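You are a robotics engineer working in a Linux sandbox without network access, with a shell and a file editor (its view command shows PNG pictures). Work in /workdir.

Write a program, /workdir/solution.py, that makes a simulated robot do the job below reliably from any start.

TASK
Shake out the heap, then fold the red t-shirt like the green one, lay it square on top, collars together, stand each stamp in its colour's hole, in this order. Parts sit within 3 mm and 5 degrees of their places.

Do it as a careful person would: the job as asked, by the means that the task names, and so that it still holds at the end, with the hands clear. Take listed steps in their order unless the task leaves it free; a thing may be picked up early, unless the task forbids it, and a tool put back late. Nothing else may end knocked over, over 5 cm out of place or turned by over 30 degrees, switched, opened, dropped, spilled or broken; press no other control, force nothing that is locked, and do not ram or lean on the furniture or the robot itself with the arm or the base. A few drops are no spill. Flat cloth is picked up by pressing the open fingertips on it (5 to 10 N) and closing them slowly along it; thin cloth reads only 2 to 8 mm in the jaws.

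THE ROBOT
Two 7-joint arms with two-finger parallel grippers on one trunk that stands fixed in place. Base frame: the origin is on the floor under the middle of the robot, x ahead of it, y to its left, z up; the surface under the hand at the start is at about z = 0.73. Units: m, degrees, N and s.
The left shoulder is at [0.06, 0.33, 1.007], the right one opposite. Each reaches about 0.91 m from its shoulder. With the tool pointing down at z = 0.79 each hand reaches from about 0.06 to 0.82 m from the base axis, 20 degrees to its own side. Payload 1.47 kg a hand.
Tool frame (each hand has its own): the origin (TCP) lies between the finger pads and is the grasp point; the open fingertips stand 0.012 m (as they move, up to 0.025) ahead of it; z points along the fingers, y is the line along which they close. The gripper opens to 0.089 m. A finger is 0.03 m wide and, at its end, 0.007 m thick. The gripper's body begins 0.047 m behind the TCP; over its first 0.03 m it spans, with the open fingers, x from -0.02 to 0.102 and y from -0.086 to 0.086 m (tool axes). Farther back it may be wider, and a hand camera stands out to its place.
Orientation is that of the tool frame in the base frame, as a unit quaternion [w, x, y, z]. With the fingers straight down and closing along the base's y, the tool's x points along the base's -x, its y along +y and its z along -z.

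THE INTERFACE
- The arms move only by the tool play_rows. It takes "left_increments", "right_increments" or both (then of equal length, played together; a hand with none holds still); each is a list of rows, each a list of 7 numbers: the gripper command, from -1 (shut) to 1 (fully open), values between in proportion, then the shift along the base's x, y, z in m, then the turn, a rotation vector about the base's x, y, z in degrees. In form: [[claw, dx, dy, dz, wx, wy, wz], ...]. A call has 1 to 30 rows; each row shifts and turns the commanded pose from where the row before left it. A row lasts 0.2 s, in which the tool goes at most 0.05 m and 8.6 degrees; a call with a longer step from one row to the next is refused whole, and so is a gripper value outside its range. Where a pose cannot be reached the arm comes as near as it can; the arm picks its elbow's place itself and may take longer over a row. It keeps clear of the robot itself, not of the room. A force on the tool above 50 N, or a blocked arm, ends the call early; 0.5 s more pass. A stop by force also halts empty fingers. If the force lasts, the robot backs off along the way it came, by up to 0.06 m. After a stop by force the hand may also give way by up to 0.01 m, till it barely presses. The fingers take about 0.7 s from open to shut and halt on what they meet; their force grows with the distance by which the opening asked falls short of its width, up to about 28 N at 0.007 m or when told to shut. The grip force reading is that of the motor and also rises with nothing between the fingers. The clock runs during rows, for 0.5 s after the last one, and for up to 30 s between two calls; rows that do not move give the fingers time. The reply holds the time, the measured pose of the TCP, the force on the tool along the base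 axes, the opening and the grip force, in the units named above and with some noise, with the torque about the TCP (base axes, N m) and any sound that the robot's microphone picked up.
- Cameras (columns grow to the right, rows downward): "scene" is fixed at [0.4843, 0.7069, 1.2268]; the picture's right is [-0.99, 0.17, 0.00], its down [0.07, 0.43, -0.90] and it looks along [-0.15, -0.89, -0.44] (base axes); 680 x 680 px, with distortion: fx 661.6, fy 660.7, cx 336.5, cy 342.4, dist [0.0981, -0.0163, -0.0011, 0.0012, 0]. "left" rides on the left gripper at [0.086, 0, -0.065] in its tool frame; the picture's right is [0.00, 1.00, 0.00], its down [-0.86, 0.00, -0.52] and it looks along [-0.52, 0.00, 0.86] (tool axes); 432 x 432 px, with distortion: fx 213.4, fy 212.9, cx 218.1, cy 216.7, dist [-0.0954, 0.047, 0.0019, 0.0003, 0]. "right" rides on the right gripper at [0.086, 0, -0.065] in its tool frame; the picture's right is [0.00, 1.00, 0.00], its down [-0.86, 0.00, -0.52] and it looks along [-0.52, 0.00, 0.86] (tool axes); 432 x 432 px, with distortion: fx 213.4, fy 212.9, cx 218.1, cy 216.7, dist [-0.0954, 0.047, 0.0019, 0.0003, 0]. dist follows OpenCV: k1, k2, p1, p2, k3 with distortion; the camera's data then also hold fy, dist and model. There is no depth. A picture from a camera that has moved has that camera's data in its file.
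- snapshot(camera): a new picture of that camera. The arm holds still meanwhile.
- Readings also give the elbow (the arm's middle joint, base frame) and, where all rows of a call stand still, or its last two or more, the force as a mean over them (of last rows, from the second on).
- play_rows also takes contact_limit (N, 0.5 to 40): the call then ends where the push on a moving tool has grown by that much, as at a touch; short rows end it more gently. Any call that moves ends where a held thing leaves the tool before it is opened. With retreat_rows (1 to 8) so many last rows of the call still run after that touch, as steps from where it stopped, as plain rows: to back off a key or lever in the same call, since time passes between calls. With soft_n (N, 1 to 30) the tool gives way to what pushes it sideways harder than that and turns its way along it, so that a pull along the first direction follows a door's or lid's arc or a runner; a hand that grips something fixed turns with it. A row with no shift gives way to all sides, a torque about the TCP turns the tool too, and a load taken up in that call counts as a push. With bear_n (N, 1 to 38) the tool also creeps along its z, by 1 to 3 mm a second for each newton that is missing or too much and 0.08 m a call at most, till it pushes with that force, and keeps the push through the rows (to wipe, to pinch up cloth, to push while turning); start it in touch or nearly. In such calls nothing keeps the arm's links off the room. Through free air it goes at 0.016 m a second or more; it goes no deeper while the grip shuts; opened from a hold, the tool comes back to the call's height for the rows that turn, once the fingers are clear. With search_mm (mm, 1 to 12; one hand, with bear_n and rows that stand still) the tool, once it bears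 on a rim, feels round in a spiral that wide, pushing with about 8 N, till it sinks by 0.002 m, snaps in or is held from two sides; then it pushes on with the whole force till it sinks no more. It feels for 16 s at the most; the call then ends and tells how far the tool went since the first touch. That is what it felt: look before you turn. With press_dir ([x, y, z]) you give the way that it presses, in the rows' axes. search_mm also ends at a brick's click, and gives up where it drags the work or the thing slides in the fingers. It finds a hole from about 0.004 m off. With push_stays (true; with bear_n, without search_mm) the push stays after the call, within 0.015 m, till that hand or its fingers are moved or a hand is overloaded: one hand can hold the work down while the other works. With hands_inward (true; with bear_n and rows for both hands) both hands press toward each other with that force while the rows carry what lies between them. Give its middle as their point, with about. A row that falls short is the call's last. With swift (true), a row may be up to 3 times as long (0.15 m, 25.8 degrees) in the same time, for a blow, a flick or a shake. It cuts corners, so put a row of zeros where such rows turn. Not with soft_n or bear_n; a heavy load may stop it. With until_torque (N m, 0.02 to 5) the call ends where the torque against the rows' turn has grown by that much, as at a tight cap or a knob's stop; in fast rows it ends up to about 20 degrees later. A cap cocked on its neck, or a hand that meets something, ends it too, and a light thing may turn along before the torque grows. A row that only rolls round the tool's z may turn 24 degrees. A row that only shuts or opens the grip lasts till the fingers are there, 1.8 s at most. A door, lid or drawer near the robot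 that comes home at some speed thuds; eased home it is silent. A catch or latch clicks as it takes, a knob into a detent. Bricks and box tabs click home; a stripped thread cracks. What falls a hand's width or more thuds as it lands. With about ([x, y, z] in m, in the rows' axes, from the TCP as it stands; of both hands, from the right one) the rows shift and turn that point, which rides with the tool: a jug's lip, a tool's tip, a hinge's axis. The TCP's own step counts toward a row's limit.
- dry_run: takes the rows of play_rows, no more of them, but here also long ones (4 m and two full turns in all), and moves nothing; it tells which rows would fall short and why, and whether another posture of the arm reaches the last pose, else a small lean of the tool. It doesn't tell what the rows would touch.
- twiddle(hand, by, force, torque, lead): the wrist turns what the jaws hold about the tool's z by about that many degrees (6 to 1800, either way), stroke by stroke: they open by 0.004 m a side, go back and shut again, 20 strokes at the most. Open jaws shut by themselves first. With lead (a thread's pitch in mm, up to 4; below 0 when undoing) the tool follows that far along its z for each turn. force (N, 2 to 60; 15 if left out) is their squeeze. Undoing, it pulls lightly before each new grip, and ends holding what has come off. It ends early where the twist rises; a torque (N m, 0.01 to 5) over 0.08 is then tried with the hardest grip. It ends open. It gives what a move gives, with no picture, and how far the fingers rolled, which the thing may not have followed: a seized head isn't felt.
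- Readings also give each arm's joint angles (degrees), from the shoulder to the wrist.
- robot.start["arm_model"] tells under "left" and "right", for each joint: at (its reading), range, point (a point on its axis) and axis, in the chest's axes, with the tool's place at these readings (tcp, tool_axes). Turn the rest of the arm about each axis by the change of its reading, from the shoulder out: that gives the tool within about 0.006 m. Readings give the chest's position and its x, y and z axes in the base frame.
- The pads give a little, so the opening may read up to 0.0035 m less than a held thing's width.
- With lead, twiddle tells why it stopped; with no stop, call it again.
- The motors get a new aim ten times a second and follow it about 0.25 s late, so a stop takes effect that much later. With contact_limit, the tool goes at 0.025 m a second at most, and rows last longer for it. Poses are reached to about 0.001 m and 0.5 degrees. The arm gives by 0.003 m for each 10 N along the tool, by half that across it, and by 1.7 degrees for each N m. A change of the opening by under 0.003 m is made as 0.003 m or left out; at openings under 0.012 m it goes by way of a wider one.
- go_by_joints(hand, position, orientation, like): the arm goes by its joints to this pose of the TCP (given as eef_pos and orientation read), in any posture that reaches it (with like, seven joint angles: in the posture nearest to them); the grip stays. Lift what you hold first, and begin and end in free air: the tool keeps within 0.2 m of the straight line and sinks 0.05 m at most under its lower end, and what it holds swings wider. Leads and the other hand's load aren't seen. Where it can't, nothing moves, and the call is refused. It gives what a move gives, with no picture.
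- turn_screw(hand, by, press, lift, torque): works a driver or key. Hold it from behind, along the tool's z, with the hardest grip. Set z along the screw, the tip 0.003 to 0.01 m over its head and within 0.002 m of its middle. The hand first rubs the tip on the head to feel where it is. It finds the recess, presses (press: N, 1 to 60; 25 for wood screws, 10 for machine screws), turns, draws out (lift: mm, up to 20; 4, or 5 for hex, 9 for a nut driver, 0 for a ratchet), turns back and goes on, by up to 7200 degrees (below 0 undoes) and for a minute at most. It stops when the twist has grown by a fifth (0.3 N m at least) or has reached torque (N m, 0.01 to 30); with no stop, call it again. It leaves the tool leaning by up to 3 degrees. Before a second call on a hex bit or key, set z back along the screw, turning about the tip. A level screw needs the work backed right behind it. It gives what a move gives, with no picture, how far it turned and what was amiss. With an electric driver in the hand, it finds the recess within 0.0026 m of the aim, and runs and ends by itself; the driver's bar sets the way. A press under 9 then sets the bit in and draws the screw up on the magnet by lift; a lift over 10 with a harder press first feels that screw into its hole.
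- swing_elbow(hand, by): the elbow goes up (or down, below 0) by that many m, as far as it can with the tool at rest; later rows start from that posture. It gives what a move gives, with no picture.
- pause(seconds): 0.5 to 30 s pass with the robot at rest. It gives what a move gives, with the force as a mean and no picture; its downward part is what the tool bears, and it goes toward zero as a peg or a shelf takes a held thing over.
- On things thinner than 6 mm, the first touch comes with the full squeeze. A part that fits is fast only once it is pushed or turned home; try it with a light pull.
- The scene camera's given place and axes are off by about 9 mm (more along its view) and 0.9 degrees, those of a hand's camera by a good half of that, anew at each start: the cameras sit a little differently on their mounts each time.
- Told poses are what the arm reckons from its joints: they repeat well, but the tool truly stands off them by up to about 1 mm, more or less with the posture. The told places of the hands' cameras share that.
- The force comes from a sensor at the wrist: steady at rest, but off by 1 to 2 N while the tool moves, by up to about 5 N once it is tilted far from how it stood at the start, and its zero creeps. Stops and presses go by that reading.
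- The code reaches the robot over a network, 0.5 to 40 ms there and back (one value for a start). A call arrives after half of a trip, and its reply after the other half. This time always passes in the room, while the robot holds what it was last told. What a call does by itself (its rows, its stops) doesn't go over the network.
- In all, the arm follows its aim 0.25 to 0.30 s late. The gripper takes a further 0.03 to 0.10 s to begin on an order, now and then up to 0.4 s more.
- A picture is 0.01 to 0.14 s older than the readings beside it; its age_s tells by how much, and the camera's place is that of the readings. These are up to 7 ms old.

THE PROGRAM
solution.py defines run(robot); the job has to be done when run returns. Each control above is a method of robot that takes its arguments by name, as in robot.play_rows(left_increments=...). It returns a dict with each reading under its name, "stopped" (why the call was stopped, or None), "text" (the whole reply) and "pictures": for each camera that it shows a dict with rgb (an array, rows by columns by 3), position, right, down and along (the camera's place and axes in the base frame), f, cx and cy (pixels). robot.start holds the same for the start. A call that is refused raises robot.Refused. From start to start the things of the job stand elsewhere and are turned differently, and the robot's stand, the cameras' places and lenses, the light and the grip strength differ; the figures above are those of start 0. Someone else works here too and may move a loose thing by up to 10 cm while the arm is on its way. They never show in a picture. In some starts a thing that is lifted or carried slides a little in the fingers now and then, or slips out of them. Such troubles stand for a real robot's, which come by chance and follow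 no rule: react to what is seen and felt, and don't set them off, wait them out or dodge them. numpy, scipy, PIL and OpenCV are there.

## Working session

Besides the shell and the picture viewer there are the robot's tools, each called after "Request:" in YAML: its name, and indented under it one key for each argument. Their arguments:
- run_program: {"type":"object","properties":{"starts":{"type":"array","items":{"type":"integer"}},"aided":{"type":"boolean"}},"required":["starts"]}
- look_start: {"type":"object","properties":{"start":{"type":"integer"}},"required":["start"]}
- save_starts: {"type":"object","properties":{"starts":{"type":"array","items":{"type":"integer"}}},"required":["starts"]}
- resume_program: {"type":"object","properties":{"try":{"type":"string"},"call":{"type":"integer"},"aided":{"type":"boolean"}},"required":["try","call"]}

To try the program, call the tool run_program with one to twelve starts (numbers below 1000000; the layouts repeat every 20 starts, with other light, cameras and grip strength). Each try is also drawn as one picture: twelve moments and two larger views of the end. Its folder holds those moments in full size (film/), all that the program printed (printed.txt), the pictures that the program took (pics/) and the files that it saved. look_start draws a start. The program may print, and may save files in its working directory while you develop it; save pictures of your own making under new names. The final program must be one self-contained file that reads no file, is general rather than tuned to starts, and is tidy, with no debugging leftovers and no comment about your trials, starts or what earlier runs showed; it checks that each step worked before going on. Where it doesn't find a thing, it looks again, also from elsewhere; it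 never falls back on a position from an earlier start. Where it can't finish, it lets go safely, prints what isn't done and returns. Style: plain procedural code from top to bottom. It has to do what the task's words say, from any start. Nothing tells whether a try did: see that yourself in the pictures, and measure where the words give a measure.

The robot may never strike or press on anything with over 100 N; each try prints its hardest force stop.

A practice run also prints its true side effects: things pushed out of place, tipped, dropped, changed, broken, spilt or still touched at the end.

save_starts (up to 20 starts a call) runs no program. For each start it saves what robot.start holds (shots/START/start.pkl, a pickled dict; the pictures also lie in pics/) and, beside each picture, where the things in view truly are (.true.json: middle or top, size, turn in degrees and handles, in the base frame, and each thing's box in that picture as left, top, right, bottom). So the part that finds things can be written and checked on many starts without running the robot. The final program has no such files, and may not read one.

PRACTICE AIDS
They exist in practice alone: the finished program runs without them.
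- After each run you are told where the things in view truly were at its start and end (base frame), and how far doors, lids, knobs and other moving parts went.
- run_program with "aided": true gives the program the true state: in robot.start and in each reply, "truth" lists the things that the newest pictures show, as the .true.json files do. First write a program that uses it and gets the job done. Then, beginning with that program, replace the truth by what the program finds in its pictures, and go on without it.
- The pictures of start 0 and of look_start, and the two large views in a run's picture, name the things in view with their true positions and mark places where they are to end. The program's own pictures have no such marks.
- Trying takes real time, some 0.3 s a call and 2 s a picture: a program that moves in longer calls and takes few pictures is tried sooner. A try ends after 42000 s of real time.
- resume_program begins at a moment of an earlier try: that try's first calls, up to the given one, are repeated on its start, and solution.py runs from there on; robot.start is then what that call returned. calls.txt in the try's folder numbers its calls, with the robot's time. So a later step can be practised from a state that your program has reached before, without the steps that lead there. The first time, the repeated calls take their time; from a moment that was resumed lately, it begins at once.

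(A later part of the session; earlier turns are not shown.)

```bash
cd /workdir; cat src/c_see.py src/d_shirt.py
```

```text
# ---------------------------------------------------------------- seeing

def snapshot(hand):
    picture = dict(state['robot'].snapshot(camera=hand)['pictures'][hand])
    picture['told'] = np.array(picture['position']), np.array([picture['right'], picture['down'], picture['along']])
    picture['white'] = state['white'].get(hand)
    return corrected(picture, state['mount'][hand])


def corrected(picture, mount):
    """The picture with its camera put right by a shift (m) and a turn (rad) in the camera's axes."""
    place, axes = picture['told']
    return dict(picture, place=place + mount[:3] @ axes, axes=Rotation.from_rotvec(mount[3:]).as_matrix() @ axes)


def project(picture, xy, z):
    """The pixels (column, row) at which places show; far off the picture where they can't."""
    xy = np.asarray(xy, float)
    seen = (np.concatenate([xy, np.broadcast_to(z, xy.shape[:-1])[..., None]], -1) - picture['place']) @ picture['axes'].T
    depth = np.maximum(seen[..., 2], 1e-3)
    x, y = seen[..., 0] / depth, seen[..., 1] / depth
    k1, k2, p1, p2, k3 = picture['dist']
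    r2 = x * x + y * y
    gain = 1 + r2 * (k1 + r2 * (k2 + r2 * k3))
    u = picture['cx'] + picture['f'] * (x * gain + 2 * p1 * x * y + p2 * (r2 + 2 * x * x))
    v = picture['cy'] + picture['fy'] * (y * gain + p1 * (r2 + 2 * y * y) + 2 * p2 * x * y)
    return np.where((r2 < 3)[..., None], np.stack([u, v], -1), -1e4)


def unproject(picture, pixels, z):
    """The places at height z that pixels show."""
    lens = np.array([[picture['f'], 0, picture['cx']], [0, picture['fy'], picture['cy']], [0, 0, 1]])
    flat = cv2.undistortPoints(np.asarray(pixels, float).reshape(-1, 1, 2), lens, np.array(picture['dist'], float))[:, 0]
    rays = np.c_[flat, np.ones(len(flat))] @ picture['axes']
    return picture['place'][:2] + rays[:, :2] * (z - picture['place'][2]) / rays[:, 2:]


def colours_at(picture, xy, z):
    """The colours that a picture shows at a two-dimensional array of places."""
    pixels = project(picture, xy, z).astype(np.float32)
    return cv2.remap(picture['rgb'].astype(np.float32), pixels[..., 0], pixels[..., 1], cv2.INTER_LINEAR)


def grid(low, high, step):
    return np.stack(np.meshgrid(np.arange(low[0], high[0], step), np.arange(low[1], high[1], step), indexing='ij'), -1)


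def leanings(rgb, white):
    """How far each colour departs from the table's toward each of the tints."""
    balanced = np.asarray(rgb) / white + 0.01
    return (balanced / balanced.sum(-1, keepdims=True) - WOOD) @ (TINTS - WOOD).T / length(TINTS - WOOD)


def dye(picture, places, z, colour):
    """How strongly (0 to 1) a picture shows a colour at each of the places."""
    toward = leanings(colours_at(picture, places, z), picture['white'])
    own = toward[..., COLOURS.index(colour)]
    return np.clip(own / 0.1 - 0.5, 0, 1) * (own == toward.max(-1))


def shows(picture, places, z, colour):
    return dye(picture, places, z, colour) > 0.55


def patches(mask):
    """The connected parts of a mask, the largest first."""
    count, labels, stats, _ = cv2.connectedComponentsWithStats(mask.astype(np.uint8))
    return [labels == 1 + k for k in np.argsort(-stats[1:, cv2.CC_STAT_AREA])[:12]]


def ring_scores(picture, around, span, step, blur):
    """For the places near a place: how much whiter it is just outside a ring about them than inside it."""
    reach = step * round(0.025 / step)
    off = (length(grid((-reach, -reach), (reach + step / 2,) * 2, step)) - RING_RADIUS) / blur
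    edge = off * np.exp(-off ** 2 / 2) * (off < (reach - RING_RADIUS) / blur)
    edge /= np.where(edge > 0, edge[edge > 0].sum(), -edge[edge < 0].sum())
    places = grid(np.array(around) - span - reach, np.array(around) + span + reach, step)
    view = colours_at(picture, places, STRIP_Z)
    scores = cv2.filter2D(np.sqrt(view.min(-1) / max(np.percentile(view.min(-1), 98), 1)), -1, edge)
    scores[cv2.erode(view.max(-1), np.ones(edge.shape)) == 0] = 0
    inner = slice(len(edge) // 2, -(len(edge) // 2))
    return places[inner, inner], scores[inner, inner]


def ring_near(picture, guess):
    """The middle of the coloured ring that lies on white near a place, or None."""
    places, scores = ring_scores(picture, guess, 0.012, 0.0004, 0.0012)
    weights = np.maximum(scores - 0.85 * scores.max(), 0) + 1e-12
    middle = np.average(places.reshape(-1, 2), 0, weights.ravel())
    rays = np.array([RING_RADIUS - 0.003, RING_RADIUS + 0.003])[:, None, None] * heading(np.arange(0, 360, 2))
    inside, outside = colours_at(picture, middle + rays, STRIP_Z).min(-1).reshape(2, 18, 10).mean(-1)
    return middle if np.sum(outside > 1.15 * inside + 1) >= 15 else None


def find_rings(picture, around, span):
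    """The row of six rings near a place: {colour: middle} and the strip's white, or None."""
    step = 0.002
    places, scores = ring_scores(picture, around, span, step, 0.002)
    peaks = np.argwhere((scores == cv2.dilate(scores, np.ones((11, 11)))) & (scores > 0.05))
    best, row = 0.05, None
    for a in peaks:
        for b in peaks[np.abs(length(peaks - a) * step / (5 * RING_PITCH) - 1) < 0.09]:
            cells = np.linspace(a, b, 6)
            weakest = map_coordinates(scores, cells.T, order=1).min()
            if weakest > best:
                best, row = weakest, places[0, 0] + cells * step
    if row is None or sum(ring_near(picture, middle) is not None for middle in row) < 4:
        return None
    between = (row[1:] + row[:-1])[:, None] / 2 + np.outer((-0.014, 0.014), heading(angle(row[-1] - row[0]) + 90))
    white = np.median(colours_at(picture, between, STRIP_Z), (0, 1))
    tints = np.median(colours_at(picture, row[:, None] + 0.016 * heading(np.arange(0, 360, 20)), STRIP_Z), 1)
    order = linear_sum_assignment(leanings(tints, white).T[:6], maximize=True)[1]
    return dict(zip(COLOURS, row[order])), white


def look(hand, target, z, distance, turn=0):
    """A picture of a place from above, past the fingers, or None.

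    The hand is turned by `turn` from the arm's easiest yaw, as far as the arm allows.
    """
    away = unit(np.asarray(target) - shoulder(hand)[:2])
    sight = np.array([-np.sin(np.radians(15)), 0, np.cos(np.radians(15))])
    ways, costs = [], []
    for extra in (0, -20, 20, -45, 45):
        for lean in (0, -12, 12, 24, 36):
            yaw = angle(away) + 180 + turn + extra
            s = at((0, 0), 0, yaw, lean * away - 15 * heading(yaw), WIDE)
            s[:3] = np.r_[target, z] - frame(s) @ (distance * sight + CAMERA)
            ways.append(s[None])
            costs.append(2e-4 * abs(extra) + 5e-4 * abs(lean))
    room, plan = best_plan({hand: ways}, {hand: costs})
    note('look', hand, target, room, plan[hand][0][0], plan[hand][1].round())
    if room < 0:
        return None
    picture = snapshot(hand) if begin_plan(plan) and go({hand: at(), 'rows': 2}) else None
    go_home(hand)
    return picture


def strip_middle():
    return np.mean(list(state['rings'].values()), 0)


def tray_pose():
    """The tray's middle, and the direction of its row of holes from purple to red."""
    row = angle(state['rings']['red'] - state['rings']['purple'])
    return np.r_[strip_middle() + 0.117 * heading(row - 90), row]


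def find_tray():
    """Looks for the tray's row of rings, from one place after another."""
    targets = [(0.42, -0.22), (0.42, -0.05), (0.60, -0.22), (0.35, -0.30), (0.55, 0.10)]
    for target in ([strip_middle()] if 'rings' in state else []) + targets:
        picture = look('right', target, STRIP_Z, 0.42)
        found = picture and find_rings(picture, target, 0.35)
        if found:
            rings, state['white']['right'] = found
            for colour, guess in rings.items():
                middle = ring_near(picture, guess)
                rings[colour] = guess if middle is None else middle
            state['rings'] = rings
            return dict(picture, white=found[1])
    return None


def beside_tray():
    """The middle of the table's part beyond the tray, where the stamps wait."""
    return strip_middle() + (0.24, -0.13)


def find_wall():
    """The y at which the table ends on the right."""
    picture = look('right', beside_tray(), TABLE, 0.42)
    if picture is None:
        return state['wall']
    places = grid(beside_tray() - (0.08, 0.45), beside_tray() + (0.08, 0), 0.002)
    view = colours_at(picture, places, TABLE) / picture['white']
    return places[0, np.argmax(np.mean(view[..., 0] > 1.18 * view[..., 2], 0) > 0.5), 1]


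def calibrate(hand):
    """Finds how a hand's camera truly sits, from the rings as seen from several sides."""
    sightings = []
    for aside, distance, turn in ((0.02, 0.52, 0), (0, 0.25, -90), (0, 0.25, 90), (0.16, 0.36, -30), (-0.14, 0.36, -30)):
        picture = look(hand, strip_middle() + (0, aside), STRIP_Z, distance, turn if hand == 'right' else -turn)
        found = picture and find_rings(picture, strip_middle(), 0.25)
        if found:
            state['white'][hand] = found[1]
            middles = [ring_near(picture, guess) for guess in found[0].values()]
            sightings += [(picture, k, project(picture, middle, STRIP_Z)) for k, middle in enumerate(middles) if middle is not None]
    if len(sightings) < 20:
        return False

    def errors(guess):
        off = [project(corrected(picture, guess[:6]), guess[6 + 2 * k:8 + 2 * k], STRIP_Z) - pixel for picture, k, pixel in sightings]
        return np.r_[np.ravel(off), 0.4 * guess[:6] / np.repeat([0.005, 0.008], 3)]

    fit = least_squares(errors, np.r_[state['mount'][hand], np.ravel(list(state['rings'].values()))], x_scale=0.001)
    note('calibrate', hand, len(sightings), fit.x[:6], np.std(fit.fun), fit.x[6:8], fit.x[-2:])
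    if np.std(fit.fun) > 0.8:
        return False
    state['mount'][hand] = fit.x[:6]
    state['rings'] = dict(zip(COLOURS, fit.x[6:].reshape(6, 2)))
    return True




# ---------------------------------------------------------------- seeing the shirt

# Half of the spread shirt's outline: across from its middle line, and up from its hem.
HEM, ARMPIT, CUFF_LOW, CUFF, SHOULDER, NECK = np.array([(0.16, 0), (0.158, 0.25), (0.189, 0.241), (0.243, 0.327), (0.135, 0.396), (0.052, 0.438)])
HALF = np.array([(0, 0), HEM, ARMPIT, CUFF_LOW, CUFF, SHOULDER, NECK, (0.03, 0.427), (0, 0.423)])
OUTLINE = np.r_[HALF, HALF[-2:0:-1] * (-1, 1)]
CORNER = np.array([(0.04, 0), HEM, (0.159, 0.15)])
COLLAR = np.r_[[(0.12, 0.404)], OUTLINE[6:11], [(-0.12, 0.404)]]
CHEST, THROAT, SLEEVE = np.array([(0, 0.22), HALF[-1], (0.19, 0.361)])
CELL = 0.002


def placed(pose, points):
    """Where points of a pattern lie at a pose: (x, y, the direction of the pattern's second axis)."""
    pose, points = np.asarray(pose), np.asarray(points)
    return pose[..., :2] + points[..., :1] * heading(pose[..., 2] - 90) + points[..., 1:] * heading(pose[..., 2])


def local(pose, places):
    """The reverse of `placed`."""
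    pose = np.asarray(pose)
    off = places - pose[..., :2]
    return np.stack([(off * heading(pose[..., 2] - 90)).sum(-1), (off * heading(pose[..., 2])).sum(-1)], -1)


def along(corners, step=0.006):
    """Points along a line through some corners."""
    return np.concatenate([np.linspace(a, b, int(length(b - a) / step) + 2)[:-1] for a, b in zip(corners, corners[1:])])


def rim_of(mask):
    """The contour of a mask's largest patch, or None."""
    closed = cv2.morphologyEx(np.uint8(mask), cv2.MORPH_CLOSE, cv2.getStructuringElement(cv2.MORPH_ELLIPSE, (5, 5)))
    return max(cv2.findContours(closed, cv2.RETR_EXTERNAL, cv2.CHAIN_APPROX_NONE)[0], key=cv2.contourArea, default=None)


def garment(picture, around, z, tint):
    """The largest patch of a tint in a picture: the places of its cloth, its rim and its print; or None."""
    places = grid(np.array(around) - 0.45, np.array(around) + 0.45, CELL)
    dyed = np.uint8(dye(picture, places, z, tint) > 0.3)
    rim = rim_of(dyed)
    if rim is None or cv2.contourArea(rim) * CELL ** 2 < 0.005:
        return None
    inner = cv2.erode(cv2.fillPoly(np.zeros_like(dyed), [cv2.convexHull(rim)], 1), np.ones((3, 3)))
    view = colours_at(picture, places, z) / picture['white']
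    white = (view[..., 0] < 1.18 * view[..., 2]) & (view.min(-1) > 0.45) & (inner > dyed)
    rim = rim_of(dyed | white)
    cloth = cv2.fillPoly(np.zeros_like(dyed), [rim], 1) > 0
    return {'cloth': places[cloth], 'rim': places[rim[:, 0, 1], rim[:, 0, 0]], 'print': places[white & cloth]}


def work_pose():
    """The free part of the table; the hands work side by side along its second axis."""
    return np.array([0.495, max(strip_middle()[1] + 0.36, 0.23), 70])


def see_shirt():
    """The red shirt as it lies on the table, seen from right above it; or None."""
    for shift in ((0, 0), (0, 0.25), (0, -0.25), (0.2, 0), (-0.2, 0)):
        target = state.get('shirt place', work_pose()[:2]) + shift
        for _ in range(3):
            picture = look('left' if target[1] > strip_middle()[1] + 0.05 else 'right', target, TABLE, 0.58)
            shirt = picture and garment(picture, target, TABLE + 0.004, 'red')
            if not shirt:
                break
            middle = (shirt['rim'].min(0) + shirt['rim'].max(0)) / 2
            if length(middle - target) < 0.05:
                return shirt
            target = state['shirt place'] = middle
        if shirt:
            return shirt
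    return None


def box_of(seen, toward):
    """The pose of a garment's bounding box, with its second axis nearest to a direction, and its size."""
    turn = cv2.minAreaRect(seen['rim'].astype(np.float32))[2]
    turn += 90 * round(wrap(toward - turn) / 90)
    rim = local((0, 0, turn), seen['rim'])
    return np.r_[placed((0, 0, turn), (rim.min(0) + rim.max(0)) / 2), turn], np.ptp(rim, axis=0)


def see_pile(tint):
    """The folded shirt that lies uppermost in the tray, with its pose (toward its collar) and its size; or None."""
    for shift in ((0, -0.14), (0.06, -0.10), (-0.06, -0.10)):
        target = strip_middle() + shift
        picture = look('right', target, STRIP_Z, 0.40)
        seen = picture and garment(picture, target, TABLE + (0.034 if tint == 'red' else 0.015), tint)
        if seen and len(seen['print']) > 200:
            box, size = box_of(seen, tray_pose()[2])
            ends = box[2] + 90 * (size[0] > size[1]) + np.array([0, 180])
            seen['pose'], seen['size'] = box_of(seen, ends[np.argmax(heading(ends) @ (box[:2] - np.median(seen['print'], 0)))])
            return seen
    return None


def edges(shirt, pose, ups):
    """How far a shirt reaches to either side of a pose's second axis, at some places along it."""
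    rim = local(pose, shirt['rim'])
    return np.array([[(side * rim[np.abs(rim[:, 1] - up) < 0.004, 0]).max(initial=0) for up in ups] for side in (1, -1)])


def nudged(pose, pivot, span, step, turns):
    """Poses near a pose: a point of the pattern is shifted, and the pattern turned about it."""
    shifts = grid((-span, -span), (span + 1e-6, span + 1e-6), step).reshape(-1, 2)
    poses = np.array([(*(placed(pose, pivot) + shift), pose[2] + turn) for shift in shifts for turn in turns])
    return np.c_[placed(poses, -pivot), poses[:, 2]]


def distance_to(outline):
    """A function that tells how far places lie outside an outline (below 0: inside it)."""
    low = outline.min(0) - 0.1
    inside = np.zeros(grid(low, outline.max(0) + 0.1, CELL).shape[:2], np.uint8)
    cv2.fillPoly(inside, [np.round((outline - low) / CELL)[:, ::-1].astype(np.int32)], 1)
    off = CELL * (cv2.distanceTransform(1 - inside, cv2.DIST_L2, 5) - cv2.distanceTransform(inside, cv2.DIST_L2, 5) + inside)
    return lambda places: map_coordinates(off, np.moveaxis((places - low) / CELL, -1, 0), order=0, mode='nearest')


def fit_pattern(shirt):
    """The pose at which the spread shirt's outline best follows the rim."""
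    outside = distance_to(OUTLINE)

    def scores(poses, blur):
        gaps = outside(local(poses[:, None], shirt['rim'][::5]))
        return (np.exp(-(gaps / blur) ** 2) - np.clip(gaps / 0.03, 0, 1)).sum(1)

    poses = nudged(np.r_[shirt['cloth'].mean(0) - CHEST, 90], CHEST, 0.08, 0.01, range(0, 360, 4))
    poses = np.concatenate([nudged(pose, CHEST, 0.008, 0.002, range(-3, 4)) for pose in poses[np.argsort(-scores(poses, 0.012))[:12]]])
    return poses[np.argmax(scores(poses, 0.006))]


def fit_part(shirt, pose, corners):
    """Fits a stretch of the outline to the rim near where it should be; gives its pose and its misfit."""
    points, outside = along(np.array(corners)), distance_to(shirt['rim'])
    for span, step, turns in ((0.04, 0.004, range(-18, 19, 3)), (0.003, 0.001, range(-2, 3))):
        poses = nudged(pose, points.mean(0), span, step, turns)
        misfits = np.sqrt(np.mean(outside(placed(poses[:, None], points)) ** 2, 1))
        pose = poses[np.argmin(misfits)]
    return pose, misfits.min()


def survey(shirt):
    """Adds to a seen shirt its pose, which of its parts lie clean, and how far it is from lying spread."""
    pose, area = fit_pattern(shirt), len(shirt['cloth']) * CELL ** 2
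    fits = {side: fit_part(shirt, pose, CORNER * (side, 1)) for side in (1, -1)}
    collar, collar_misfit = fit_part(shirt, pose, COLLAR)
    hems = {side: placed(fit, HEM * (side, 1)) for side, (fit, misfit) in fits.items() if misfit < (0.007 if area > 0.11 else 0.0045) and area > 0.07}
    shirt.update(area=area, hems=hems, collar=collar if collar_misfit < 0.007 and area > 0.07 else None, misfit=1.0)
    if len(hems) == 2 and shirt['collar'] is not None:
        foot = (hems[1] + hems[-1]) / 2
        pose = np.r_[foot, angle(placed(collar, THROAT) - foot)]
        body = np.r_[along(CORNER), along(CORNER * (-1, 1)), along(COLLAR)]
        shirt['misfit'] = np.sqrt(np.mean(distance_to(shirt['rim'])(placed(pose, body)) ** 2))
    shirt['pose'], across = pose, local(pose, shirt['rim'])[:, 0]
    shirt['sleeves'] = {side: (side * across).max() for side in (1, -1)}
    return shirt
```

```bash
cd /workdir; cat src/f_stamps.py src/g_main.py; cat dev/m_full.py dev/film.py dev/steps.sh; cat tmp/c4.py tmp/c2.py; dev/steps.sh 014
```

```text
# ---------------------------------------------------------------- the stamps
#
# A stamp is (place, axis): where its middle is, and the direction from its foot to its knob.

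PROFILE = np.array([(0.005, 0.0105), (0.038, 0.011), (0.042, 0.009), (0.048, 0.011), (0.053, 0.011), (0.059, 0.0065)])
UP = np.array([0, 0, 1.0])
CARRY_Z = TABLE + 0.13
STANDING_Z = TABLE + 0.052
LYING_Z = TABLE + 0.027


def match_stamp(picture, colour, place, axis):
    """How well a picture shows a stamp with this axis near a place, and just where."""
    z, step, reach = TABLE + (STAMP_HEIGHT / 2 if axis[2] else STAMP_RADIUS), 0.0005, 0.012
    circle = heading(np.arange(0, 360, 15)) @ np.linalg.svd([axis])[2][1:]
    surface = (PROFILE[:, :1, None] - STAMP_HEIGHT / 2) * axis + PROFILE[:, 1:, None] * circle
    for _ in range(2):
        rays = np.r_[place, z] + surface - picture['place']
        shadow = picture['place'][:2] + rays[..., :2] * (z - picture['place'][2]) / rays[..., 2:]
        low, high = shadow.min((0, 1)) - 0.005, shadow.max((0, 1)) + 0.005
        inside = np.zeros(grid(low, high, step).shape[:2], np.uint8)
        for part in np.round(8 * (np.concatenate([shadow[:-1], shadow[1:]], 1) - low)[..., ::-1] / step).astype(np.int32):
            cv2.fillConvexPoly(inside, cv2.convexHull(part), 1, shift=3)
        outside = cv2.dilate(inside, cv2.getStructuringElement(cv2.MORPH_ELLIPSE, (15, 15))) - inside
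        view = dye(picture, grid(low - reach, high + reach, step), z, colour)
        scores = cv2.matchTemplate(np.float32(view), np.float32(inside / inside.sum() - outside / outside.sum()), cv2.TM_CCORR)
        place = place - reach + step * np.argwhere(scores > scores.max() - 0.02).mean(0)
    return scores.max(), place, axis


def stamp_in(picture, colour, around, span):
    """The stamp of a colour that stands or lies near a place; or None."""
    places = grid(np.array(around) - span, np.array(around) + span, CELL)
    matches = []
    for patch in patches(shows(picture, places, TABLE + 0.02, colour)):
        points = places[patch]
        on_strip = np.all(np.abs(local(tray_pose(), points.mean(0)) - (-0.117, 0)) < (0.015, 0.14))
        if 0.0002 < len(points) * CELL ** 2 < 0.003 and not on_strip:
            line = np.r_[np.linalg.eigh(np.cov(points.T))[1][:, 1], 0]
            matches += [match_stamp(picture, colour, points.mean(0), axis) for axis in (UP, line, -line)]
    best = max(matches, key=lambda match: match[0] + 0.03 * match[2][2], default=(0,))
    note('match', colour, [round(float(m[0]), 2) for m in matches])
    return best[1:] if best[0] > 0.4 else None


def find_stamps(colours):
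    """The stamps of these colours that are on the table."""
    found = {}
    for shift in ((0, 0), (0, 0.14), (0.08, -0.08), (-0.2, 0.3), (0.12, 0.3)):
        picture = look('right', beside_tray() + shift, TABLE, 0.42)
        for colour in colours if picture else ():
            found[colour] = found.get(colour) or stamp_in(picture, colour, beside_tray() + shift, 0.25)
        if all(map(found.get, colours)):
            break
    for colour, stamp in found.items():
        picture = stamp and not stamp[1][2] and look('right', stamp[0], TABLE, 0.2)
        found[colour] = picture and stamp_in(picture, colour, stamp[0], 0.06) or stamp
    return {colour: stamp for colour, stamp in found.items() if stamp}


def in_its_hole(picture, colour):
    """Tells whether a hole shows its ring's colour, and about as brightly."""
    places = state['rings'][colour] + np.array([0.003, 0.006, 0.016])[:, None, None] * heading(np.arange(0, 360, 20))
    brightness = np.median(colours_at(picture, places, STRIP_Z).max(-1), 1)
    return shows(picture, places[:2], STRIP_Z, colour).mean() > 0.5 and brightness[0] > 0.7 * brightness[2]


def sight_in():
    """Takes out what is left of the right camera's offset, from a ring as seen from two opposite sides."""
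    hole, row = state['rings']['yellow'], tray_pose()[2]
    ways = [filled(at(hole, CLEAR_Z, yaw, (0, 0), WIDE), at(z=CARRY_Z - 0.02), at(yaw=yaw + turn)) for yaw in (row, row + 180) for turn in (-180, 180)]
    room, plan = best_plan({'right': ways})
    sightings = []
    if room > 0 and begin_plan(plan):
        for s in plan['right'][0][1:]:
            picture = go({'right': s}, {'rows': 2}) and snapshot('right')
            sightings.append(ring_near(picture, hole) if picture else None)
        note('sight in', room, sightings)
        if all(seen is not None for seen in sightings):
            state['mount']['right'][:3] += picture['axes'] @ np.r_[(sightings[0] - sightings[1]) / 2, 0]
    go_home('right')


def crowding(place, yaw, half_width, obstacles):
    """The cost of how near the open fingers come to other things."""
    beyond = np.abs(local((*place, yaw), obstacles)) - (half_width, 0.017)
    return 3 * max(0.012 - length(np.maximum(beyond, 0)).min(initial=1), 0)


def stamp_way(place, low, yaw, tilt, width, goal, goal_low, goal_yaw, goal_tilt):
    """High up, in sight of the stamp, over it, at it, up again, round the tray's corner, over the goal and at the goal."""
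    goal_yaw = yaw + wrap(goal_yaw - yaw)
    start, end = local(tray_pose(), np.array([place, goal]))
    corner, beside = placed(tray_pose(), [(min(start[0], -0.19), min(start[1], 0.23)), (min(end[0], -0.19), end[1])])
    high = at(place - 0.04 * (tilt > -20) * heading(yaw), CARRY_Z + 0.03, yaw, min(tilt, 0) * heading(yaw), width)
    return filled(high, at(z=STANDING_Z + 0.055), at(place, lean=tilt * heading(yaw)), at(z=low), at(z=CARRY_Z), at(corner),
                  at(beside, None, goal_yaw, goal_tilt * heading(goal_yaw)), at(goal), at(z=goal_low))


def take_stamp(colour, stamp, ways, costs):
    """Grips a stamp and carries it over the goal of the best of the ways; gives that way, or None."""
    tried = np.array([s[3] for s in state['grips'] if length(s[:2] - stamp[0]) < 0.02])
    costs = [cost + 2e-5 * abs(way[-1, 3] - way[0, 3]) + 0.01 * np.sum(np.abs(wrap(way[0, 3] - tried)) < 25) for way, cost in zip(ways, costs)]
    room, plan = best_plan({'right': ways}, {'right': costs})
    way = plan['right'][0][1:]
    state['grips'].append(way[2].copy())
    note('stamp', colour, stamp, room, way[1], way[-1], plan['right'][1].round())
    if room < 0 or not begin_plan(plan) or not go({'right': way[0]}, {'rows': 2}):
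        return None
    seen = stamp_in(snapshot('right'), colour, stamp[0], 0.06)
    note('close look', seen)
    if seen is None or length(seen[0] - stamp[0]) > 0.012 or abs(seen[1] @ stamp[1]) < 0.97:
        return None
    way[1:4, :2] += seen[0] - stamp[0]
    if go({'right': way[1]}) and go({'right': way[2], 'step': 0.02}, contact_limit=5) and go({'right': at(width=0)}):
        carry = [{'right': np.r_[s[:6], 0], 'step': 0.035} for s in way[3:-1]]
        if abs(reading('right', 'width') - 2 * STAMP_RADIUS) < 0.005 or abs(reading('right', 'width') - STAMP_HEIGHT) < 0.005:
            if go(*carry, {'rows': 2}) and holding('right'):
                return way
    if holding('right'):
        put_back(way)
    return None


def lower_stamp(z):
    """Lowers the held stamp till it touches; gives how far over the expected height the hand then is."""
    go({'right': at(z=z + 0.03)})
    go({'right': at(z=z - 0.008), 'step': 0.005}, contact_limit=3)
    return reading('right', 'eef_pos')[2] - z


def release_stamp():
    go({'right': at(width=reading('right', 'width') + 0.016), 'rows': 3}, {'rows': 2}, {'right': at(z=CARRY_Z), 'step': 0.03})


def put_back(way):
    if state['aim']['right'][2] > STANDING_Z + 0.002:
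        back = way[3:-1][:1 + np.argmin(length(way[3:-1, :2] - state['aim']['right'][:2]))][::-1]
        if go({'right': at(z=CARRY_Z)}, *[{'right': np.r_[s[:6], 0], 'step': 0.035} for s in back]):
            lower_stamp(way[2, 2])
    release_stamp()


def free_place():
    return placed(tray_pose(), (-0.27, 0.14))


def raise_stamp(colour, stamp, obstacles):
    """Brings a fallen stamp a step on: to the free table with its knob toward the arm, and there upright."""
    place, line = stamp[0], angle(stamp[1])
    free = free_place()
    inward_yaw = angle(shoulder('right')[:2] - free) + 25
    if length(place - free) < 0.06 and abs(wrap(line - inward_yaw)) < 30:
        goals = [(placed(tray_pose(), spot), line + turn) for spot in ((-0.27, 0.06), (-0.35, 0.07), (-0.23, -0.02)) for turn in range(-150, 180, 30)]
        ways = [stamp_way(place + 0.011 * heading(line), LYING_Z, line, -60, 0.04, goal, TABLE + 0.039, yaw, 30) for goal, yaw in goals]
        costs = [max(0.13 - length(obstacles - goal).min(initial=1), 0) for goal, _ in goals]
    else:
        obstacles = np.r_[obstacles, placed(tray_pose(), along(0.145 * np.array([(1, 1), (1, -1), (-1, -1), (-1, 1), (1, 1)])))]
        grips = [(place + shift * heading(line + turn), line + turn, width, tilt) for turn, width in ((0, 0.036), (180, 0.036), (90, 0.072), (-90, 0.072))
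                 for shift in (0, -0.008, 0.008) for tilt in (0, -15, 15)]
        ways = [stamp_way(spot, LYING_Z + 2e-4 * abs(tilt), yaw, tilt, width, free, LYING_Z, yaw - line + inward_yaw, tilt) for spot, yaw, width, tilt in grips]
        costs = [crowding(spot, yaw, width / 2 + 0.015, obstacles) + 0.2 * width + 0.3 * length(spot - place) + 2e-4 * abs(tilt) for spot, yaw, width, tilt in grips]
    way = take_stamp(colour, stamp, ways, costs)
    if way is not None:
        note('set down', lower_stamp(way[-1, 2]))
        release_stamp()
    return way is not None


def seat_stamp(colour, stamp, obstacles):
    """Stands an upright stamp in its hole; tells whether it went straight in."""
    hole, row = state['rings'][colour], tray_pose()[2]
    grips = [(yaw, tilt, end) for yaw in range(0, 360, 15) for tilt in (0, -12, 12, -24, 24) for end in (row, row + 180)]
    ways = [stamp_way(stamp[0], STANDING_Z, yaw, tilt, 0.044, hole, STANDING_Z + 0.004, end, tilt) for yaw, tilt, end in grips]
    way = take_stamp(colour, stamp, ways, [crowding(stamp[0], yaw, 0.036, obstacles) + 3e-5 * tilt ** 2 for yaw, tilt, _ in grips])
    if way is None:
        return False
    picture = snapshot('right')
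    seen = ring_near(picture, hole)
    note('hole', hole, seen)
    if seen is None or shows(picture, seen + 0.016 * heading(np.arange(0, 360, 20))[None], STRIP_Z, colour).mean() < 0.5:
        put_back(way)
        return False
    state['rings'] = {name: ring + seen - hole for name, ring in state['rings'].items()}
    go({'right': at(seen, way[-1, 2] + 0.03)}, {'rows': 2})
    note('off', reading('right', 'eef_pos')[:2] - seen)
    go({'right': at(2 * seen - reading('right', 'eef_pos')[:2])})
    over = lower_stamp(way[-1, 2])
    note('depth', over)
    straight_in = over < 0.004
    if not straight_in:
        search = {'search_mm': 6} if over > 0.016 else {}
        call('play_rows', right_increments=[[-1, 0, 0, 0, 0, 0, 0]] * 6, bear_n=8, press_dir=[0, 0, -1], **search)
        state['aim']['right'] = measured('right', state['aim']['right'])
        over = reading('right', 'eef_pos')[2] - way[-1, 2]
        note('depth', over)
    if over > 0.008:
        put_back(way)
    else:
        release_stamp()
    return straight_in


def stand_stamps():
    """Stands the stamps in their holes, from the near end of the row on; gives the colours that are still out."""
    missing, failures = COLOURS[::-1], []
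    for attempt in range(24):
        picture = find_tray()
        if picture is None:
            break
        missing = [colour for colour in COLOURS[::-1] if not in_its_hole(picture, colour)]
        stamps = find_stamps(missing) if missing else {}
        note('stamps', missing, stamps)
        if not stamps:
            break
        if attempt == 0:
            sight_in()
        rank = {colour: failures.count(colour) // 2 + (0 if axis[2] else 0.1 + length(place - free_place())) for colour, (place, axis) in stamps.items()}
        for colour in sorted(rank, key=rank.get):
            stamp = stamps.pop(colour)
            circle = STAMP_RADIUS * heading(np.arange(0, 360, 30))
            obstacles = np.reshape([place + shift * axis[:2] + circle for place, axis in stamps.values() for shift in (-0.017, 0.017)], (-1, 2))
            done = seat_stamp(colour, stamp, obstacles) if stamp[1][2] else raise_stamp(colour, stamp, obstacles)
            go_home('right')
            if not done:
                failures.append(colour)
            if not done or not stamp[1][2]:
                break
    return missing


# ---------------------------------------------------------------- the job

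def get_ready(robot):
    """Brings both hands home, finds the tray and the wall and sets the cameras right."""
    start = robot.start
    state.update(robot=robot, reply=start, model=start['arm_model'], chest=np.array(start['chest position']),
                 mount={h: np.zeros(6) for h in HANDS}, white={}, grips=[], began=time.time())
    state['aim'] = {h: measured(h, at(yaw=0, width=WIDE)) for h in HANDS}
    state['wall'] = shoulder('right')[1] - 0.15
    for hand, side in zip(HANDS, (-1, 1)):
        unwind = 40 * side * np.sign(reading(hand, 'joint angles')[6])
        go({hand: at(HOME[hand][:2], HOME[hand][2], state['aim'][hand][3] + unwind)})
    for hand in HANDS[::-1]:
        if not any(('rings' in state and tries == 0 or find_tray()) and calibrate(hand) for tries in range(3)):
            return False
    state['wall'] = find_wall()
    note('wall', state['wall'])
    return True


def run(robot):
    if not get_ready(robot):
        print('Not done: the tray with its holes was not found, so the shirt and the stamps were left as they are.')
        return
    fault = fold_shirt()
    if fault is None:
        print('Not done: the red t-shirt does not lie folded on the green one, so the stamps were left as they are.')
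        return
    missing = stand_stamps()
    if fault > 1.4:
        print('Not done: the red t-shirt lies on the green one, but not neatly.')
    if missing:
        print('Not done: these stamps are not in their holes:', ', '.join(missing))
    if fault <= 1.4 and not missing:
        print('Done: the red t-shirt lies folded on the green one and the stamps stand in their holes.')
_run = run
def run(robot):
    P.update(limit=4300, hard=5200)
    guarded(_run, robot)
def peek(tag, *cameras):
    for camera in cameras or ('scene',):
        note('PEEK', tag)
        state['robot'].snapshot(camera=camera)
_let_go, _shake, _see, _pile = let_go, shake, see_shirt, see_pile
def let_go(onward):
    peek('held')
    _let_go(onward)
def shake(hands):
    done = _shake(hands)
    peek('hang')
    return done
def truth():
    t = state['robot'].truth.get('red t-shirt')
    note('TRUE', t and {k: v for k, v in t.items() if k not in ('name', 'box')})
def see_shirt():
    shirt = _see()
    note('SEEN', 'shirt'); truth()
    return shirt
def see_pile(tint):
    pile = _pile(tint)
    note('SEEN', tint); truth()
    return pile
#!/bin/bash
for d in runs/$1_start*; do echo "== ${d##*start}: $(grep -h '\* STEP\|\* ROUND\|\* LAID\|\* began\|\* ended\|CRASH\|REFUSED' $d/log.txt | awk '$2=="began"{t=$3;next} $2=="ended"{printf "[%d s]", $3-t;next} $2=="ROUND"{printf "| ";next} $2=="LAID"{printf "LAID ";next} $2!="STEP"{printf "%s ",$2;next} {printf "%s%s ", $3, ($4=="True"?"":($4=="None"?"(n)":"(X)"))}')"; done
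"""c4.py RUN cond cols size"""
import sys; sys.path.insert(0,'/workdir/dev')
from crep import *
data=pickle.load(open('tmp/states%s.pkl'%sys.argv[1],'rb')); ims=[]; cols=int(sys.argv[3])
for e in data:
    sh=e['shirt']; A=len(sh['cloth'])*CELL**2; lab=e['lab']
    if not eval(sys.argv[2]): continue
    survey(sh); pose=sh['pose']
    im,pix=topview(e['p'],'%d#%d %s'%(e['k'],e['n'],e['lab'][:4]),sh['cloth'].mean(0),0.29,res=0.0012)
    cv2.polylines(im,[pix(placed(pose,OUTLINE))],True,(200,200,200))
    cv2.putText(im,'m=%.1f s=%.0f,%.0f th=%.0f'%(min(sh['misfit']*1000,99),sh['sleeves'][1]*1000,sh['sleeves'][-1]*1000,pose[2]%360),(3,470),0,0.8,(0,255,255),2); ims.append(im)
print(len(ims))
sheet([ims[i:i+cols] for i in range(0,len(ims),cols)],'tmp/a.png',int(sys.argv[4]))
import sys; sys.path.insert(0,'/workdir/dev')
from crep import *
import pickle, os
data=[]
for d in sorted(glob.glob('runs/%s_start*'%sys.argv[1]),key=lambda d:int(d.split('start')[1])):
    if not os.path.exists(d+"/calls.pkl"): continue
    k=int(d.split("start")[1]); S=shots(d); last=None
    for n,lab in events(d):
        if not lab.startswith('seen shirt') or lab.endswith('X'): continue
        p=S[n]; t=p['truth']['red t-shirt']
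        sh=garment(p,t['centre'][:2],0.734,'red')
        data.append(dict(k=k,n=n,lab=lab[11:],shirt=sh,t=t,p=p))
pickle.dump(data,open('tmp/states%s.pkl'%sys.argv[1],'wb')); print(len(data))
== 41: | rope rope diagonal shoulders side side side hem(n) shoulders side fold fold half pile LAID | tray rope rope diagonal hem side side side hem(n) shoulders side fold fold half pile LAID [5909 s]
== 42: | rope rope diagonal side fold fold half pile LAID | tray rope rope diagonal shoulders side side side hem(n) shoulders side fold fold half pile LAID [4710 s]
== 44: | rope rope diagonal shoulders side side fold fold half pile LAID | tray rope rope diagonal shoulders side(n) side fold fold half pile LAID | tray rope rope diagonal shoulders side side [5321 s]
== 45: | rope rope diagonal corner rope shoulders rope rope diagonal corner hem hem rope rope | rope rope shoulders hem hem rope rope diagonal corner shoulders rope rope diagonal [5317 s]
== 51: | rope rope diagonal shoulders rope rope diagonal corner side(n) shoulders hem side(n) side side fold fold half pile LAID | tray rope rope diagonal hem side side side shoulders side [5364 s]
== 52: | rope rope diagonal corner rope rope diagonal corner shoulders hem side side fold fold half pile LAID | tray rope rope diagonal corner rope rope diagonal corner hem hem [5384 s]
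== 54: | rope rope diagonal corner side(n) side side side hem(n) shoulders side fold fold half pile LAID | tray rope rope diagonal hem side(n) side side side hem(n) shoulders hem side fold fold half pile LAID [5748 s]
== 55: | rope rope diagonal shoulders side side side fold fold half pile LAID | tray rope rope diagonal corner rope rope diagonal hem side side side hem(n) shoulders side [5216 s]
== 56: | rope rope diagonal corner shoulders rope rope diagonal corner side(n) shoulders side side side hem(n) shoulders | side fold fold half pile LAID | tray rope rope diagonal shoulders side side [5225 s]
== 57: | rope rope diagonal corner rope rope diagonal corner(n) rope rope diagonal shoulders side side side | side side side hem(n) shoulders side fold fold half(n) | rope rope diagonal shoulders side [5213 s]
== 59: | rope rope diagonal shoulders hem side fold fold half pile LAID | tray rope rope diagonal corner hem hem rope rope(X) rope rope diagonal corner side(n) side(n) hem [4668 s]
== 73: | rope rope diagonal corner rope rope diagonal corner rope rope diagonal shoulders side(n) side fold fold half(X) half pile LAID | tray rope rope diagonal shoulders side side fold fold half pile LAID [5641 s]
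```

```bash
cd /workdir; python3 tmp/c4.py 014 "e['k'] in (45,) and not lab.startswith(('fold','half'))" 7 230; cp tmp/a.png tmp/a45.png; python3 tmp/c4.py 014 "e['k'] in (52,59,73) and lab.startswith(('diag','corn','shou','hem'))" 7 230
```

```text
28
29
```

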